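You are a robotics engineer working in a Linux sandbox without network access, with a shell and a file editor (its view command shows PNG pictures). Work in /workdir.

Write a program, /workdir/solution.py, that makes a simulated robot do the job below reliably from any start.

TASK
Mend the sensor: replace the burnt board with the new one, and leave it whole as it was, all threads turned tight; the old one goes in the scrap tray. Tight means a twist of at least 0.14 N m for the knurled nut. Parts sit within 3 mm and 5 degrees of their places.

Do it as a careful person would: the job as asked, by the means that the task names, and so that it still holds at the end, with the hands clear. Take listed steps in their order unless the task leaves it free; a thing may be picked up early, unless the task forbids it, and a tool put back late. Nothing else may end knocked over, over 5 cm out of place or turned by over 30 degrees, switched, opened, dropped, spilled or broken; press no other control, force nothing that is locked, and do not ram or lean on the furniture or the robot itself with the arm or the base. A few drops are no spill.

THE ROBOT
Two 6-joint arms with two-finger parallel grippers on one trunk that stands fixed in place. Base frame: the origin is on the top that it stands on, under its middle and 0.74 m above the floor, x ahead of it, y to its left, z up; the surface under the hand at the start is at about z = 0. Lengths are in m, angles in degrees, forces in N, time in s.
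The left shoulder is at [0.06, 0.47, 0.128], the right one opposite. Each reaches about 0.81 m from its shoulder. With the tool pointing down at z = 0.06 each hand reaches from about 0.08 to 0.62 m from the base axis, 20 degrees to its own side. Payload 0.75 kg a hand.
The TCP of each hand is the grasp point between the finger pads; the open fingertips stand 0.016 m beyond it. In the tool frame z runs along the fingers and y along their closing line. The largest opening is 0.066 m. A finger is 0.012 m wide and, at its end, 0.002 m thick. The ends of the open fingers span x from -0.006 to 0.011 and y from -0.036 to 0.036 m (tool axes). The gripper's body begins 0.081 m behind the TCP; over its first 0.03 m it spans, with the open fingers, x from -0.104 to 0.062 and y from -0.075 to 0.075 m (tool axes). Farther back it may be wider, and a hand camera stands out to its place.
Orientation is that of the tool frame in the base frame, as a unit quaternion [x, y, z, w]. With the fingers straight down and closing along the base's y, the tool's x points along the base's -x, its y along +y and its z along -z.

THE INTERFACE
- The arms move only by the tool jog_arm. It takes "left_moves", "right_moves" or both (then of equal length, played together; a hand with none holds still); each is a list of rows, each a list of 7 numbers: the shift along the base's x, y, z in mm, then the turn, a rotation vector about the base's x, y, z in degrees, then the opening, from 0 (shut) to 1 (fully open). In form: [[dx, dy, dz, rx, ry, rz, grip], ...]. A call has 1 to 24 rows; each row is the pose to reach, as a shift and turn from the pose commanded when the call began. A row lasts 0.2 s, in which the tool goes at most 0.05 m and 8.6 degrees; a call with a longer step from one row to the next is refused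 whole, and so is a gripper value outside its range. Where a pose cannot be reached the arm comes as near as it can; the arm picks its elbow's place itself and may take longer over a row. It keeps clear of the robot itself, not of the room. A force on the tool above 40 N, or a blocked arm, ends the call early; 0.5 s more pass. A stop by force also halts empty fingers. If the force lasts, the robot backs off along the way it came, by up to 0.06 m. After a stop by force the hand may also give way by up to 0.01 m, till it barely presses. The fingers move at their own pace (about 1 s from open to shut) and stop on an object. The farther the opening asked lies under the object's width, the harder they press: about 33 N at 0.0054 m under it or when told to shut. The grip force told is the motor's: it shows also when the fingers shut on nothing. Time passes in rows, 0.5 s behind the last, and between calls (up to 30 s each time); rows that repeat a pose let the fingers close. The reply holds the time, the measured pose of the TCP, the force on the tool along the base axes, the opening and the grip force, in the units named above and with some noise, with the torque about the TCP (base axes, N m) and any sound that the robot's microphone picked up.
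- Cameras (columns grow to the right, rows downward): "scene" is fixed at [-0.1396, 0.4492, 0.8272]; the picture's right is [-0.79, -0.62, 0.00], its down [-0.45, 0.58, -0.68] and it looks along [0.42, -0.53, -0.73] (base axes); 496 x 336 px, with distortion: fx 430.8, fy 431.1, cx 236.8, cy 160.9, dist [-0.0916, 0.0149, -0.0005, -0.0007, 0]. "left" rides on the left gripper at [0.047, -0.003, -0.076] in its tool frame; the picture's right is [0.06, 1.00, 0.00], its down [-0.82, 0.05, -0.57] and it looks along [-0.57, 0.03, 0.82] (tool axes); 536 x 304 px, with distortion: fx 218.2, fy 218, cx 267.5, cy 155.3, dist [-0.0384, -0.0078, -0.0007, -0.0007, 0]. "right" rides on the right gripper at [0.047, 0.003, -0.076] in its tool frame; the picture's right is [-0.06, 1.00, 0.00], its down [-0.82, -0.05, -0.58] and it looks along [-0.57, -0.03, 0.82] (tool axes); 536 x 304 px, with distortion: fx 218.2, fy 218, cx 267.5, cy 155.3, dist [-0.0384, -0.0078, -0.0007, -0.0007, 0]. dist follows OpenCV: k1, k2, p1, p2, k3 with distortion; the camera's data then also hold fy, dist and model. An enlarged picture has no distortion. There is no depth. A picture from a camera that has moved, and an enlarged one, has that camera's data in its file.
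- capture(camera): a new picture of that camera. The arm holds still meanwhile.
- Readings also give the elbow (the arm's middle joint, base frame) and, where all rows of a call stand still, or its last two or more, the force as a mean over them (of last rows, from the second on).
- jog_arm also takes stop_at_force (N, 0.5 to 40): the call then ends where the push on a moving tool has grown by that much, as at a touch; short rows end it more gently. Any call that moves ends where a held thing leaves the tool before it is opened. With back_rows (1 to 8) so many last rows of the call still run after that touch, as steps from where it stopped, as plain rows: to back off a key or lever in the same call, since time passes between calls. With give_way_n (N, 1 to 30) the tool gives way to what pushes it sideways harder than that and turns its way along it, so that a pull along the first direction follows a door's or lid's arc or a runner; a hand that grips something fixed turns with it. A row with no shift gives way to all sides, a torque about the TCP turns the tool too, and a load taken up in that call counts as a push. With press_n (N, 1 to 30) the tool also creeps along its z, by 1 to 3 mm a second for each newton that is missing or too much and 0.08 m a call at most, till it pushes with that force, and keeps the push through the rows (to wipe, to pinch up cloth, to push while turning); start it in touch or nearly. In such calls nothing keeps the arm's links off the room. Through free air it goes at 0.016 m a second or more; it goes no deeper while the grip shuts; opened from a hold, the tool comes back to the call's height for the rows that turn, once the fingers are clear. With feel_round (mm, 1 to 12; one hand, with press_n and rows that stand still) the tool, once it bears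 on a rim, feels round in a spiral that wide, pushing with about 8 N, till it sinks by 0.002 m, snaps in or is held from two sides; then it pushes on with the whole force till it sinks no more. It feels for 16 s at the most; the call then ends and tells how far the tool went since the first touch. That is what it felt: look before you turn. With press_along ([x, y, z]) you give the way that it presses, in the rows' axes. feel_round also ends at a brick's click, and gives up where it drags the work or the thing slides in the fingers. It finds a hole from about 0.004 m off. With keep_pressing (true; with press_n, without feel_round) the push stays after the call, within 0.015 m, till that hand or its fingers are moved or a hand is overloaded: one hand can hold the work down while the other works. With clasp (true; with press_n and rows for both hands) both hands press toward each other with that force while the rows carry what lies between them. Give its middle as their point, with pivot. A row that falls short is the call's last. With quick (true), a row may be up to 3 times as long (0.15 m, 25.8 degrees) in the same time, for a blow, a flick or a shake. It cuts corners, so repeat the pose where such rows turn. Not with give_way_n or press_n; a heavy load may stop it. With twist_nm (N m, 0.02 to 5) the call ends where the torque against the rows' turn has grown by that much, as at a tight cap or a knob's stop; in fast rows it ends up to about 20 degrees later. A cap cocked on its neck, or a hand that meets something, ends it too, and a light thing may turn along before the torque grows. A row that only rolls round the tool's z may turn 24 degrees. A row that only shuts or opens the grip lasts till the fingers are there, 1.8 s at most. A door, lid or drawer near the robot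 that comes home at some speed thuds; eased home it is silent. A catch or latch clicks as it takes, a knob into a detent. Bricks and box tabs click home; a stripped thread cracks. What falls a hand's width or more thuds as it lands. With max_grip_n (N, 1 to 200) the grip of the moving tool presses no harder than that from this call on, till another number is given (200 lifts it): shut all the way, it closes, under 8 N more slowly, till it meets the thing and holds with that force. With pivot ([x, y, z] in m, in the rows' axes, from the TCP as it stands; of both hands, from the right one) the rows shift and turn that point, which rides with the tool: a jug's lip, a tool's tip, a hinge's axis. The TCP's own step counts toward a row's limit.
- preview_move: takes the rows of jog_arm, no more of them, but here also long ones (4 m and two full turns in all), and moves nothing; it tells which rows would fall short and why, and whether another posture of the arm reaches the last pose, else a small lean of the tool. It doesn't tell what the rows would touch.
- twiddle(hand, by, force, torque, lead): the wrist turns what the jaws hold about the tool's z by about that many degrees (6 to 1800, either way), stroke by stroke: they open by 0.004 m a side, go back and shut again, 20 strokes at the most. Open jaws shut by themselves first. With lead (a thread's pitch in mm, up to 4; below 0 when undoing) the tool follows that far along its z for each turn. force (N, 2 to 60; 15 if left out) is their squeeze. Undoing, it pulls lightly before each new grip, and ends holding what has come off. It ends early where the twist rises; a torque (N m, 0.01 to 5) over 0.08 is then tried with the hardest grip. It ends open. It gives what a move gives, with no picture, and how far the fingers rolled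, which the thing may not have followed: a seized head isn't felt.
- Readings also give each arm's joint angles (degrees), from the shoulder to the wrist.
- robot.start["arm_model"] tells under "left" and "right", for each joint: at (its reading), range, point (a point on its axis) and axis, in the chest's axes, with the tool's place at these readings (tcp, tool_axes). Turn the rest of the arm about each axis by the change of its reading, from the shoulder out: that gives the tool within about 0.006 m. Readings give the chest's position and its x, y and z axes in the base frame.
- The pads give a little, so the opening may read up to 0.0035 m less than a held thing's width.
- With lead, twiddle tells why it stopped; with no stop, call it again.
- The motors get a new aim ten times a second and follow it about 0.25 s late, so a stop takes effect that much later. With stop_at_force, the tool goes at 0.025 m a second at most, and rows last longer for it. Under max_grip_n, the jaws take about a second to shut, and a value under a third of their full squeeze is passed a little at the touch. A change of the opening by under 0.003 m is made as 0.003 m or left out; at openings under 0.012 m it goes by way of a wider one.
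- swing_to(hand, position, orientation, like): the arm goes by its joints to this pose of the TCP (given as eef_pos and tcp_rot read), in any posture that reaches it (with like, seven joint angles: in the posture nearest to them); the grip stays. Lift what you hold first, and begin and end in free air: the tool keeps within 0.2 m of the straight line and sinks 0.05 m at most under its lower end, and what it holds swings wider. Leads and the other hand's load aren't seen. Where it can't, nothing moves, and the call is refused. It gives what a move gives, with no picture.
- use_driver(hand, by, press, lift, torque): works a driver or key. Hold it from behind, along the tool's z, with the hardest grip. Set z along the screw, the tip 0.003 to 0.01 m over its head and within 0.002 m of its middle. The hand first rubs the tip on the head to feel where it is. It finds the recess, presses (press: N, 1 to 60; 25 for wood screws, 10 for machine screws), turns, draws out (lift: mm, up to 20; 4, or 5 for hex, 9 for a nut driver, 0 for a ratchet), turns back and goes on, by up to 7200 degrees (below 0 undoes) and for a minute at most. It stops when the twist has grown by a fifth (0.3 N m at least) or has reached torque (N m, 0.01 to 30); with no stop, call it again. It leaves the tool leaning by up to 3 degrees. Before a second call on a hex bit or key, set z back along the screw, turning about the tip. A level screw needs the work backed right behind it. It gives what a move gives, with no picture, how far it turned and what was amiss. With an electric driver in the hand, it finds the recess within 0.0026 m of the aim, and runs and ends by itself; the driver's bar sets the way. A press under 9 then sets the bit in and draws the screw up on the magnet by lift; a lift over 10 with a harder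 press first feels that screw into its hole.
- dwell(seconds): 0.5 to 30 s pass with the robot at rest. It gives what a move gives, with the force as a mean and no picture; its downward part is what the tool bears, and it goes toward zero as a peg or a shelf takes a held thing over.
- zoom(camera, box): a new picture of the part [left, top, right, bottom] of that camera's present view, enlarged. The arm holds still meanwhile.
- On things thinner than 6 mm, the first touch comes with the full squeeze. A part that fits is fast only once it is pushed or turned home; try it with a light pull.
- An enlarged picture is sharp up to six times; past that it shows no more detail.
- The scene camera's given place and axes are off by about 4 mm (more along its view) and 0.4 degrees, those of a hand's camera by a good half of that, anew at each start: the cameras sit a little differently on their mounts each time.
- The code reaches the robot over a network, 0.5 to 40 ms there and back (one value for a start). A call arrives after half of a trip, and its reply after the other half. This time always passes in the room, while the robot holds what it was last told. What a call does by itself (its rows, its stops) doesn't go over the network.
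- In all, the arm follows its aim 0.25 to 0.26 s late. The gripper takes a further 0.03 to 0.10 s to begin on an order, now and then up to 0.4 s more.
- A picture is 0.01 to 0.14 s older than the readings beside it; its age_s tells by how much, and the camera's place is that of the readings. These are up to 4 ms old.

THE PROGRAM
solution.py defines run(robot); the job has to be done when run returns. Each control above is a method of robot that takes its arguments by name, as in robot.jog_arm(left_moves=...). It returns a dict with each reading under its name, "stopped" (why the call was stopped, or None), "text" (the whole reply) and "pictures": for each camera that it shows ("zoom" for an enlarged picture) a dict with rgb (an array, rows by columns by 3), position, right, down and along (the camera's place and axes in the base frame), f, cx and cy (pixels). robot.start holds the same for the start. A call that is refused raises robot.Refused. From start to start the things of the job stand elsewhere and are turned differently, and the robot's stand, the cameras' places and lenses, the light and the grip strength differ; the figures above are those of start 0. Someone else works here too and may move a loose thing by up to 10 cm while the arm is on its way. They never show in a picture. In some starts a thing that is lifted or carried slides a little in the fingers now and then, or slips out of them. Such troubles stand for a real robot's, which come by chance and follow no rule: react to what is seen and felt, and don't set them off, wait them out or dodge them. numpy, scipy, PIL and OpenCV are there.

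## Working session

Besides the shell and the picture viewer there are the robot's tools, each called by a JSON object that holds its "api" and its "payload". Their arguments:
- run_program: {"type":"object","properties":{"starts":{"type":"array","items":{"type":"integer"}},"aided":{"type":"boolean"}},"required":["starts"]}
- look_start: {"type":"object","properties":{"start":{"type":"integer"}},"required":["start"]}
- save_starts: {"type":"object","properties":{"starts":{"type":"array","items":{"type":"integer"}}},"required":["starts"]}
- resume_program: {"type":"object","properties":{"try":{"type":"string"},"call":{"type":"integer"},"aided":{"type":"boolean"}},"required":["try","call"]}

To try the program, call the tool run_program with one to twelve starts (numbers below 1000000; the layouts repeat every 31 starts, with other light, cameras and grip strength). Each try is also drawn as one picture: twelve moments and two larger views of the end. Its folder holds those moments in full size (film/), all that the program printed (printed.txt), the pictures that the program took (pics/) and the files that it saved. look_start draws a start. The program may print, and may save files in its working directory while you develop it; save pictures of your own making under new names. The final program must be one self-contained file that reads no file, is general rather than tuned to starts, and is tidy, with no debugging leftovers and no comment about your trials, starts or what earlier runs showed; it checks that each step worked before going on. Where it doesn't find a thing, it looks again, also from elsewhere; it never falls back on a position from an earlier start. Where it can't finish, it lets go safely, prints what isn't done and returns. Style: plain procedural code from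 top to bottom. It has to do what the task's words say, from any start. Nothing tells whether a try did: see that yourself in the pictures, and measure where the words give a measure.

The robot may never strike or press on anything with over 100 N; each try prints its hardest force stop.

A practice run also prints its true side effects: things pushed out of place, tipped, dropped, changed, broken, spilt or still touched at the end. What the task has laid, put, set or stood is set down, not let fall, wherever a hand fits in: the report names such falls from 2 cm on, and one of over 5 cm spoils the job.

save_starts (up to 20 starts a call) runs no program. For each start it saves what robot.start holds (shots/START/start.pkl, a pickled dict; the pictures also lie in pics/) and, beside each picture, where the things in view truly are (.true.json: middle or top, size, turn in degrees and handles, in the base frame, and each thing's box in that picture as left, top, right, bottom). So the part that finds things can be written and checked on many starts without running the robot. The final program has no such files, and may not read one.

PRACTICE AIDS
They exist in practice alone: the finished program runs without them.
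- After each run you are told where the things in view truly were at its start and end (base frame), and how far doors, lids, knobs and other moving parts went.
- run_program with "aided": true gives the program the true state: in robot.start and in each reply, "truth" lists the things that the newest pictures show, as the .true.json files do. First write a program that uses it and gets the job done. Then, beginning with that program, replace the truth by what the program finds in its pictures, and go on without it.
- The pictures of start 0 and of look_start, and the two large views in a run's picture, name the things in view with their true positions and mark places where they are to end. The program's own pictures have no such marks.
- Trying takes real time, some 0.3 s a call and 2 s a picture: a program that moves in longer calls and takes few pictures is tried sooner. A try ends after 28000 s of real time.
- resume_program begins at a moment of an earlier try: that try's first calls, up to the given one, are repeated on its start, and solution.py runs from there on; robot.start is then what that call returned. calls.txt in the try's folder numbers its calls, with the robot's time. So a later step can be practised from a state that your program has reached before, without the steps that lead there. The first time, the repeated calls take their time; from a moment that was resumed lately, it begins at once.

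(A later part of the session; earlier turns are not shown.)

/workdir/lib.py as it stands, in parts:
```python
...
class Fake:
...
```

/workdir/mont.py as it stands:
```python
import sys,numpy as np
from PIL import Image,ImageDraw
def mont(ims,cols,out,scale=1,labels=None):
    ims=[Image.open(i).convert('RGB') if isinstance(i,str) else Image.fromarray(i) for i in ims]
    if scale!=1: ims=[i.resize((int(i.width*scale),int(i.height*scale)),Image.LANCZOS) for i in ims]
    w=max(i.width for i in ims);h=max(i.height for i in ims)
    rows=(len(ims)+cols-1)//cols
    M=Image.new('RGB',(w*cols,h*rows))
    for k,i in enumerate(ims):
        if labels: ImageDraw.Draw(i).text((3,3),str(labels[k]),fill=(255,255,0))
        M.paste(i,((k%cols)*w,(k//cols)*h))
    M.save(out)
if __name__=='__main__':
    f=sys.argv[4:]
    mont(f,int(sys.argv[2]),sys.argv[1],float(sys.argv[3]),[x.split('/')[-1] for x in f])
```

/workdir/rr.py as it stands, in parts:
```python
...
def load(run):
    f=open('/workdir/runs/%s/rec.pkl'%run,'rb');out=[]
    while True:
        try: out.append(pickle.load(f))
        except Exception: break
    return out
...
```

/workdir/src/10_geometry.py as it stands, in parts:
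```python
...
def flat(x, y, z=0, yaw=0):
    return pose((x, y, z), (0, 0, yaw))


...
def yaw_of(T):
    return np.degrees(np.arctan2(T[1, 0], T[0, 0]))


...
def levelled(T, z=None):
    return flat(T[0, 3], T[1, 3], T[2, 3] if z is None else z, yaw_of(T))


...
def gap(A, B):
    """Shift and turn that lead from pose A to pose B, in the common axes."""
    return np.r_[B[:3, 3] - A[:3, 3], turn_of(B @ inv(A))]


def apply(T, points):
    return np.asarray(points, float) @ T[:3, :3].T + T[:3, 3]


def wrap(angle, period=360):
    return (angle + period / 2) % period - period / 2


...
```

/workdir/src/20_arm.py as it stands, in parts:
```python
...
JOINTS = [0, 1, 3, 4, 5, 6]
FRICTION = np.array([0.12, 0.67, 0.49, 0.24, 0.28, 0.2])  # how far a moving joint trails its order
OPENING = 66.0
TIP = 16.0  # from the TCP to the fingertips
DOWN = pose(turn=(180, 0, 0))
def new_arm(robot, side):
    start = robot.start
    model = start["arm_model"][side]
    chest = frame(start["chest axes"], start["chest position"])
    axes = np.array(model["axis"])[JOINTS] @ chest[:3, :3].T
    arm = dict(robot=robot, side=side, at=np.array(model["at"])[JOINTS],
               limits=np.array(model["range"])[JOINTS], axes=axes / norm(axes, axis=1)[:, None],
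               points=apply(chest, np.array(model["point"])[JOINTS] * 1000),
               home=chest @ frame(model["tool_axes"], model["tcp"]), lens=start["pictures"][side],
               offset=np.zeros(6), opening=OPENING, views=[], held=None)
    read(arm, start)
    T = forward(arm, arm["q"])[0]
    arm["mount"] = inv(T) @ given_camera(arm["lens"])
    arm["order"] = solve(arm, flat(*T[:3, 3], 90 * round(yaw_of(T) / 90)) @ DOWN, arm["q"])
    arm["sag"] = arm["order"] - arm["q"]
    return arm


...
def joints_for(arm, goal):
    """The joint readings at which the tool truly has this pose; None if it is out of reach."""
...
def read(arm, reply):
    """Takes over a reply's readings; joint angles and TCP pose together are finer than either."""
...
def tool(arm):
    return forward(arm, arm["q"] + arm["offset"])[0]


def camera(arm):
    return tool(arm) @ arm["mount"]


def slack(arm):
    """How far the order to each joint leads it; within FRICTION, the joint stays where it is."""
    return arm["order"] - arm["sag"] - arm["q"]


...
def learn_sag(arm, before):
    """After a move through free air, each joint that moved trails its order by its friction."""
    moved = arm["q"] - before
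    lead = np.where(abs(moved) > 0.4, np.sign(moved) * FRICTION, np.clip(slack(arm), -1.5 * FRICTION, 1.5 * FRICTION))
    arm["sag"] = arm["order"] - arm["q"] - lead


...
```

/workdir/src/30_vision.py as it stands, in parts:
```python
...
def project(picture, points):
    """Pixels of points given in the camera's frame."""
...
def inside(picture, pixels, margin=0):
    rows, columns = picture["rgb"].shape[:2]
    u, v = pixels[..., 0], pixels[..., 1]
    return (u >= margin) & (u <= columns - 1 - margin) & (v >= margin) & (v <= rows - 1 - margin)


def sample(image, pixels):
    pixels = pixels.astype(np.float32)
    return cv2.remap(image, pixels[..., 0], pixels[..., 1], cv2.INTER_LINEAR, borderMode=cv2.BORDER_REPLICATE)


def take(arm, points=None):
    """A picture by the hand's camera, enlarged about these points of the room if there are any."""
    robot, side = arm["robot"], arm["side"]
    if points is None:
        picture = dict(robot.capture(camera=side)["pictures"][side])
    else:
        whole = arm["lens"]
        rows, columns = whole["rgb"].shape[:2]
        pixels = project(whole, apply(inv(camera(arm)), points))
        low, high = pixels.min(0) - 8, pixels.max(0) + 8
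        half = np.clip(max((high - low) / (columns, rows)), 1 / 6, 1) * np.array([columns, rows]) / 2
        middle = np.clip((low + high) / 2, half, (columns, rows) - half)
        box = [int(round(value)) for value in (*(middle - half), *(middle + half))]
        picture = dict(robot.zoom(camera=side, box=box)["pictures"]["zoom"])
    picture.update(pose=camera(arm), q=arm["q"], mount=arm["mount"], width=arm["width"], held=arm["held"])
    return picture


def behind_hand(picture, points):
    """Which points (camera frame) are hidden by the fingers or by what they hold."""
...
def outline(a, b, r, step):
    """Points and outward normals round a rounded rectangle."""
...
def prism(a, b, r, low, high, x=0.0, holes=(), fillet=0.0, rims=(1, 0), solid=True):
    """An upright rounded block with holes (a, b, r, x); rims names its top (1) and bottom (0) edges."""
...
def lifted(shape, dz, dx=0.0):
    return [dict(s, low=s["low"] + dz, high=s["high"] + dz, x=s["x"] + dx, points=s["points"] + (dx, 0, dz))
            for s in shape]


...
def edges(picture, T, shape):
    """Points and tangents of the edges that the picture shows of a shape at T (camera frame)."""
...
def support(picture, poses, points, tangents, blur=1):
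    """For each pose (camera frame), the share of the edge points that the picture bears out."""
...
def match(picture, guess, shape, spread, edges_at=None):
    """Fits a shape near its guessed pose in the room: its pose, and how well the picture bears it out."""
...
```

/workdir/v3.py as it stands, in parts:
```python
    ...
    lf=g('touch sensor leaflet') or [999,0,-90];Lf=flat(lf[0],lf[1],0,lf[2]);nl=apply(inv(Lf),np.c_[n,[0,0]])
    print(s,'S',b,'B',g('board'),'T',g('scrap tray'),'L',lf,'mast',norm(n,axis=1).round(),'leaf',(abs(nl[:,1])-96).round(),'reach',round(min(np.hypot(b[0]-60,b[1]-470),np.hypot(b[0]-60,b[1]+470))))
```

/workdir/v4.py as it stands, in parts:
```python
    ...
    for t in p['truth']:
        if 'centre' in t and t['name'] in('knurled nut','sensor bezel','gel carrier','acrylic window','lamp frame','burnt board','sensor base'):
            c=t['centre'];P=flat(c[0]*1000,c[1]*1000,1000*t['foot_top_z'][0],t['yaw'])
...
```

```bash
cd /workdir && cat > v5.py <<'E'
from lib import *
st=pickle.load(open('shots/0/start.pkl','rb'))
arm=new_arm(Fake(st),'left');print(arm['limits'],arm['points'])
for z in (0,40,90,130,170,220,270):
    ok=[]
    for r in range(100,700,10):
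        G=flat(60+r*0.5,470-r*0.866,z+TIP,120)@DOWN
        q=joints_for(arm,G)
        if q is not None: ok.append((r,q))
    print(z,ok[0][0],ok[0][1],ok[-1][0],ok[-1][1],[q for r,q in ok if r==560])
sh=[]
for s in range(0,40,4):
    st=pickle.load(open('shots/%d/start.pkl'%s,'rb'));a=new_arm(Fake(st),'left');b=new_arm(Fake(st),'right');print(s,a['points'][0],b['points'][0],tool(a)[:3,3],tool(b)[:3,3])
print(st.keys())
E
python3 v5.py; grep -n -i "slip\|fell\|drop" runs/014_start0/*.txt | head
```

```text
[[-175.  175.]
 [-104.   70.]
 [   2.  178.]
 [-175.  175.]
 [-105.  126.]
 [-175.  175.]] [[ 59.91 470.12  80.  ]
 [ 59.91 470.12 128.  ]
 [122.43 417.75 422.8 ]
 [275.78 289.51 428.8 ]
 [352.41 225.34 431.8 ]
 [351.21 226.34 327.1 ]]
0 100 [ 60.   -37.27 165.86  -0.    51.45  -0.07] 590 [60.02 60.43 31.19 -0.   88.42 -0.05] [array([60.02, 49.45, 52.48, -0.  , 78.11, -0.05])]
40 100 [ 60.   -45.58 160.17  -0.    65.45  -0.07] 590 [60.02 61.96 20.52 -0.   97.56 -0.05] [array([60.02, 47.62, 48.21, -0.  , 84.21, -0.05])]
90 100 [ 60.   -50.58 151.89  -0.    78.73  -0.07] 570 [60.02 51.89 30.56 -0.   97.59 -0.05] [array([60.02, 47.25, 39.34, -0.  , 93.45, -0.05])]
130 100 [ 60.   -51.93 144.64  -0.    87.33  -0.07] 560 [ 60.02  50.36  25.71  -0.   103.97  -0.05] [array([ 60.02,  50.36,  25.71,  -0.  , 103.97,  -0.05])]
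170 100 [ 60.   -51.75 136.93  -0.    94.85  -0.07] 540 [ 60.02  44.43  29.07  -0.   106.54  -0.05] []
220 100 [ 60.   -50.03 126.67  -0.   103.4   -0.07] 520 [ 60.02  44.24  19.16  -0.   116.64  -0.05] []
270 100 [ 60.   -47.05 115.6   -0.   111.49  -0.07] 480 [ 60.02  33.42  28.74  -0.   117.89  -0.05] []
0 [ 59.91 470.12  80.  ] [  60.29 -469.88   80.  ] [350.1  227.33 232.1 ] [342.12 -88.37 231.11]
4 [ 60.1 470.   80.1] [  60.1 -470.    80.1] [343.29  81.61 230.92] [ 305.51 -175.71  264.82]
8 [ 59.91 470.12  80.2 ] [  60.29 -469.88   80.2 ] [338.2  98.9 231.5] [ 315.83 -156.46  231.84]
12 [ 59.91 470.02  80.  ] [  60.29 -469.98   80.  ] [375.44 300.62 232.6 ] [343.58 -77.85 230.39]
16 [ 60.1 469.9  80. ] [  60.1 -470.1   80. ] [267.41 322.17 340.77] [ 395.29 -470.59  203.22]
20 [ 60.1 469.9  80.2] [  60.1 -470.1   80.2] [306.56 175.31 287.3 ] [350.14 -46.37 229.91]
24 [ 59.81 470.02  80.  ] [  60.19 -469.98   80.  ] [283.11 212.76 313.53] [351.34 -37.44 230.19]
28 [ 59.81 469.92  80.  ] [  60.19 -470.08   80.  ] [275.48 222.58 324.59] [288.17 -19.96 230.3 ]
32 [ 59.71 470.02  79.9 ] [  60.09 -469.98   79.9 ] [308.43 171.39 232.1 ] [ 333.51 -114.59  231.2 ]
36 [ 59.9 470.   80. ] [  59.9 -470.    80. ] [287.77  14.05 230.11] [ 357.21 -420.79  258.33]
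dict_keys(['stopped', 'text', 'time_s', 'left_eef_pos', 'left_tcp_rot', 'left_wrist_force', 'left_torque', 'left_grip_width', 'left_gripper_force', 'left_joint angles', 'left_elbow', 'right_eef_pos', 'right_tcp_rot', 'right_wrist_force', 'right_torque', 'right_grip_width', 'right_gripper_force', 'right_joint angles', 'right_elbow', 'chest position', 'chest axes', 'pictures', 'arm_model'])
```

```bash
cd /workdir && cat > src/40_parts.py <<'E'
# ---------------------------------------------------------------- the things of the job

STUD_X, STUD_TOP, BASE_TOP, NUT_SEAT, NUT_LOOSE, TRAY_FLOOR = 38.0, 82.0, 20.0, 67.0, 73.0, 4.0
HOLES = [(3.55, 3.55, 3.55, STUD_X), (3.55, 3.55, 3.55, -STUD_X)]


def kind(shape, colour, patches, **more):
    """colour: hue, its tolerance, and the ranges of saturation and brightness against the table, at the patches."""
    x, y, z = patches
    return dict(shape=shape, colour=colour, half=(shape[0]["a"], shape[0]["b"]), top=shape[0]["high"],
                patches=np.array([(i * u, j * y, z) for u in x for i in (1, -1) for j in (1, -1)], float), **more)


def plate(half, corner, thick, seat, depth, colour, opening=(), extra=()):
    """A part of the stack; depth is how far above its underside the fingertips take it."""
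    return kind([prism(48, half, corner, 0, thick, holes=HOLES + list(opening)), *extra], colour,
                ((29, 42), 16, thick), seat=seat, depth=depth)


NUT = kind([prism(9.9, 9.9, 9.9, 2, 13, holes=[(3.2, 3.2, 3.2, 0)])], (175, 180, 0, 0.3, -1.4, 1), ((4.5,), 4.5, 13),
           depth=5)
KINDS = {
    "base": kind([prism(62, 42, 2, 4.5, BASE_TOP, fillet=2)], (175, 50, 0.05, 0.35, -1.5, -0.1), ((25, 55), 35, BASE_TOP)),
    "burnt board": plate(25, 1, 9, 20, 2.5, (315, 35, 0.15, 0.7, -1.5, 0.3)),
    "new board": plate(25, 1, 9, 20, 2.5, (233, 25, 0.22, 0.9, -1.5, 0.4)),
    "lamp frame": plate(22, 1, 14, 29, 5, (180, 180, 0, 0.2, -0.35, 1), [(22, 15, 0, 0)]),
    "window": plate(25, 1, 8, 43, 2, (188, 45, 0.07, 0.36, -0.5, 0.8)),
    "gel carrier": plate(22, 1, 8, 51, 2.5, (0, 25, 0.3, 1.5, -1.2, 0.6), extra=[prism(20, 13.5, 3, 8, 19, fillet=2, rims=())]),
    "bezel": plate(25, 4, 8, 59, 2, (185, 20, 0.4, 1.5, -1.8, 0.6), [(22, 15.2, 0, 0)]),
    "near nut": dict(NUT, stud=1),
    "far nut": dict(NUT, stud=-1),
    "scrap tray": kind([prism(75, 50, 8, 0, 25, holes=[(72, 47, 5, 0)], rims=(1,))], (30, 18, 0.35, 1.2, -1.6, 0.4),
                       ((25, 60), 36, 12)),
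}
COVER = ["lamp frame", "window", "gel carrier", "bezel"]
NUTS = ["near nut", "far nut"]


def sensor_kind(stack, nuts):
    """The base with these parts on it, and with nuts at these heights."""
    shape, face = list(KINDS["base"]["shape"]), KINDS["base"]
    for name in stack:
        face = KINDS[name]
        blocks = lifted(face["shape"], face["seat"])
        if name != stack[-1]:
            blocks = [prism(s["a"], s["b"], s["r"], s["low"], s["high"], fillet=s["fillet"], rims=()) for s in blocks]
        shape += blocks
    for name in NUTS:
        x = KINDS[name]["stud"] * STUD_X
        if name in nuts:
            shape += lifted(NUT["shape"], nuts[name], x)
        else:
            shape.append(prism(2.9, 2.9, 2.9, BASE_TOP, STUD_TOP - 1, x, rims=(1,)))
    seat = face.get("seat", 0)
    return dict(face, shape=shape, patches=face["patches"] + (0, 0, seat), top=face["top"] + seat, box=(66, 46, STUD_TOP))


def corners(T, thing, margin):
    a, b, top = thing.get("box", (*thing["half"], thing["top"]))
    return apply(T, [(i * (a + margin), j * (b + margin), z) for i in (1, -1) for j in (1, -1) for z in (0, top)])


# ---------------------------------------------------------------- finding them in a picture

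GRID = np.stack([*np.meshgrid(np.arange(0, 500, 5.0), np.arange(-480, 485, 5.0)), np.zeros((193, 100))], -1)


def table_in(picture):
    """Where the cells of GRID lie in the picture, and which of them it shows."""
    seen = apply(inv(picture["pose"]), GRID)
    pixels = project(picture, seen)
    return pixels, inside(picture, pixels, 2) & (seen[..., 2] > 0) & (norm(seen, axis=-1) < 600) & ~behind_hand(picture, seen)


def overview(arm):
    """A whole picture; the table's colour in it becomes the measure for all other colours."""
    picture = take(arm)
    pixels, shown = table_in(picture)
    shown &= (GRID[..., 0] > 60) & (GRID[..., 0] < 400)
    if shown.sum() > 300:
        picture["table"] = arm["table"] = np.median(sample(picture["rgb"], pixels)[shown], 0)
    return picture


def colours(picture):
    """Hue, saturation and brightness of each pixel, against the table's colour."""
    if "colours" not in picture:
        change = np.log((cv2.blur(picture["rgb"], (3, 3)) + 8.0) / (picture["table"] + 8.0))
        u, v = change @ (1, 0, -1) / np.sqrt(2), change @ (1, -2, 1) / np.sqrt(6)
        picture["colours"] = np.dstack([np.degrees(np.arctan2(v, u)), np.hypot(u, v), change.mean(2)]).astype(np.float32)
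    return picture["colours"]


def likeness(picture, poses, thing):
    """For each pose (camera frame), the share of the thing's patches that have its colour."""
    hue, tolerance, pale, rich, dark, bright = thing["colour"]
    h, s, b = colours(picture).transpose(2, 0, 1)
    fits = (abs(wrap(h - hue)) <= tolerance) & (s >= pale) & (s <= rich) & (b >= dark) & (b <= bright)
    pixels = project(picture, thing["patches"] @ poses[:, :3, :3].transpose(0, 2, 1) + poses[:, None, :3, 3])
    u, v = np.round(pixels).astype(int).clip(0, (fits.shape[1] - 1, fits.shape[0] - 1)).transpose(2, 0, 1)
    return np.where(inside(picture, pixels), fits[v, u], 0.3).mean(1)


def recognise(picture, guess, thing, spread):
    """Fits the thing near the guess; the score is for both its edges and its colour."""
    spread = np.array(spread, float) * (1, 1, 1, 1, 1, 0.02 if thing["half"][0] == thing["half"][1] else 1)
    found = match(picture, guess, thing["shape"], spread)
    found["score"] *= min(1, likeness(picture, found["seen"][None], thing)[0] / 0.6)
    return found


def candidates(picture, thing, height=0.0):
    """Where in a whole picture the thing may stand at this height: (score, pose), the best first."""
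    a, b = thing["half"]
    rim, normals = outline(a, b, a if a == b else 0, a / 4)
    points, tangents = np.c_[rim, np.full(len(rim), thing["top"])], np.c_[-normals[:, 1], normals[:, 0], 0 * rim[:, 0]]
    seen = apply(inv(picture["pose"]), GRID + (0, 0, height + thing["top"]))
    cells = GRID[inside(picture, project(picture, seen)) & (seen[..., 2] > 0) & (norm(seen, axis=-1) < 560)]
    trials = []
    for yaw in range(0, 1 if a == b else 180, 10):
        places = np.tile(flat(0, 0, height, yaw), (len(cells), 1, 1))
        places[:, :2, 3] = cells[:, :2]
        poses = inv(picture["pose"]) @ places
        alike = likeness(picture, poses, thing)
        keep = alike > 0.45
        scores = support(picture, poses[keep], points, tangents, 4) * alike[keep]
        trials += [(scores[k], places[keep][k]) for k in np.argsort(-scores)[:40]]
    tried, results = [], []
    for score, place in sorted(trials, key=lambda trial: -trial[0]):
        if score > 0.25 and len(tried) < 4 and all(norm(gap(place, other)[:2]) > b for other in tried):
            tried.append(place)
            found = recognise(picture, place, thing, (4, 4, 5, 2.5, 2.5, 5))
            whole = len(edges(dict(picture, width=200), found["seen"], thing["shape"])[0]) + 1
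            results.append((found["score"] * np.sqrt(found["points"] / whole) * (0.6 + 0.4 * score), levelled(found["pose"], height)))
    return sorted((result for result in results if result[0] > 0.3), key=lambda result: -result[0])


def chart(job, picture):
    """Enters the bare table that a whole picture shows into the map, and what it sees there from straight above."""
    pixels, shown = table_in(picture)
    image = cv2.GaussianBlur(np.log(picture["rgb"].astype(np.float32) + 8), (0, 0), 1.2)
    uneven = cv2.morphologyEx(image, cv2.MORPH_GRADIENT, np.ones((3, 3))).max(2)
    _, saturation, brightness = sample(colours(picture), pixels).transpose(2, 0, 1)
    bare = shown & (saturation < 0.07) & (brightness > -0.7) & (sample(uneven, pixels) < 0.07)
    steep = norm(GRID[..., :2] - picture["pose"][:2, 3], axis=-1) < 0.9 * picture["pose"][2, 3]
    tips = project(picture, apply(inv(picture["mount"]), (10, 0, TIP)))
    job["bare"] = np.where(shown & steep & (pixels[..., 1] < tips[1] - 8), bare, job["bare"] | bare)


E
python3 - <<'E'
import re
s=open('/workdir/src/30_vision.py').read()
s=s.replace('''picture.update(pose=camera(arm), q=arm["q"], mount=arm["mount"], width=arm["width"], held=arm["held"])''','''picture.update(pose=camera(arm), q=arm["q"], mount=arm["mount"], width=arm["width"], held=arm["held"],
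                   table=arm["table"])''')
open('/workdir/src/30_vision.py','w').write(s)
s=open('/workdir/src/20_arm.py').read()
s=s.replace("views=[], held=None)","views=[], held=None, table=None, resting=False)")
s=s.replace("[0.12, 0.67, 0.49, 0.24, 0.28, 0.2]","[0.12, 0.67, 0.49, 0.17, 0.2, 0.17]")
s=s.replace('''    arm["sag"] = arm["order"] - arm["q"] - lead
''','''    arm["sag"] = np.where((np.arange(6) < 3) | (abs(moved) > 1) | (abs(slack(arm)) > 0.5),
                          arm["order"] - arm["q"] - lead, arm["sag"])
''')
open('/workdir/src/20_arm.py','w').write(s)
E
cat > v6.py <<'E'
from lib import *
import time,sys
L=[0,2,13,14,16,17,20,23,25,26,27,30]
ims=[]
for s in L:
    out,T=pickle.load(open('runs/015_start%d/survey.pkl'%s,'rb'))
    job=dict(bare=np.zeros(GRID.shape[:2],bool));t0=time.process_time()
    pics=[(t,p) for t,p in out if t in('left','right')]
    for t,p in pics:
        px,sh=table_in(p);sh&=(GRID[...,0]>60)&(GRID[...,0]<400);p['table']=np.median(sample(p['rgb'],px)[sh],0);chart(job,p)
    ims.append(np.dstack([job['bare'].T[::-1,::-1]*255]*3).astype('uint8'))
    line=''
    for name,thing,sides in(('sensor base',sensor_kind(['burnt board']+COVER,dict.fromkeys(NUTS,67)),('left','right')),('board',KINDS['new board'],('left',)),('scrap tray',KINDS['scrap tray'],('right',))):
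        c=np.array(T[name]['centre'][:2])*1000;line+=' | '+name[:5]
        for t,p in pics:
            if t in sides:
                for sc,P in candidates(p,thing): line+=' %s%.2f(%d,%d)'%(t[0],sc,norm(P[:2,3]-c),wrap(yaw_of(P)-T[name]['yaw'],180))
    print(s,line,'%.1fs'%(time.process_time()-t0))
mont(ims,4,'tmp/m.png',2)
E
python3 v6.py
```

```text
0  | senso l0.49(20,-1) l0.54(25,0) r0.32(280,45) r0.70(8,0) r0.39(28,6) r0.31(5,8) | board l0.74(21,-2) l0.77(20,-2) l0.39(227,4) l0.33(224,-29) | scrap r0.81(8,0) r0.79(4,0) 4.2s
2  | senso l0.80(12,1) r0.38(287,49) r0.61(33,0) r0.36(42,2) r0.62(31,0) | board l0.78(6,2) l0.75(6,2) l0.35(194,-21) | scrap r0.80(38,0) 5.0s
13  | senso l0.58(10,1) l0.67(7,1) r0.59(23,0) | board l0.75(6,1) l0.38(206,-31) l0.35(255,-57) l0.86(4,1) l0.81(4,1) l0.35(210,-38) l0.35(206,-32) | scrap r0.86(24,0) 4.3s
14  | senso l0.67(15,0) l0.45(22,1) l0.40(24,0) r0.33(285,11) r0.38(4,-2) | board l0.73(9,1) l0.75(10,0) l0.38(186,-80) | scrap r0.84(9,-1) r0.88(8,-1) 4.4s
16  | senso l0.68(15,0) l0.55(15,0) l0.45(16,0) l0.35(409,35) | board l0.67(18,0) l0.77(23,-2) l0.34(187,-36) l0.34(139,89) l0.34(185,-19) | scrap r0.88(18,1) r0.78(23,0) r0.38(56,-87) r0.66(23,0) 4.1s
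17  | senso l0.70(3,-2) l0.39(7,-2) l0.59(5,-1) r0.63(35,-2) r0.42(40,-1) | board l0.76(8,-2) l0.79(9,-3) l0.35(231,9) | scrap r0.74(15,-2) r0.83(16,-2) 4.3s
20  | senso l0.71(7,0) l0.43(10,-4) l0.61(5,-1) r0.59(41,-6) | board l0.59(7,-1) l0.79(4,0) l0.38(184,83) | scrap r0.90(10,-6) r0.89(11,-6) 4.0s
23  | senso l0.63(9,-2) l0.41(14,-7) r0.38(119,11) r0.65(5,0) r0.40(10,-2) | board l0.84(1,-2) l0.79(3,-2) l0.38(211,-32) l0.37(227,-25) l0.35(185,-84) | scrap r0.80(10,0) r0.67(8,0) 3.9s
25  | senso r0.61(22,4) r0.55(22,4) | board l0.74(17,-2) l0.75(15,-1) l0.42(199,-20) l0.30(231,67) | scrap r0.89(19,3) r0.80(19,3) 4.0s
26  | senso r0.50(15,0) r0.65(16,0) r0.44(27,4) | board l0.35(230,-1) l0.33(251,17) l0.75(11,0) l0.79(10,0) l0.39(202,-21) l0.35(227,0) l0.35(236,64) | scrap r0.89(15,0) r0.78(18,0) 4.6s
27  | senso l0.71(3,-1) l0.48(3,-2) r0.46(19,2) r0.72(19,3) r0.37(9,1) | board l0.63(11,-2) l0.77(10,-3) l0.40(160,87) l0.32(184,-40) l0.31(201,-12) | scrap r0.88(14,1) r0.82(11,2) 4.3s
30  | senso l0.74(13,0) l0.36(21,0) l0.69(10,0) l0.53(11,0) l0.41(16,0) r0.68(21,-1) r0.39(16,0) r0.39(30,0) r0.72(21,-1) | board l0.64(16,-1) l0.81(17,-2) l0.41(166,85) l0.33(195,-37) | scrap r0.74(14,0) r0.79(19,-1) 5.0s
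```

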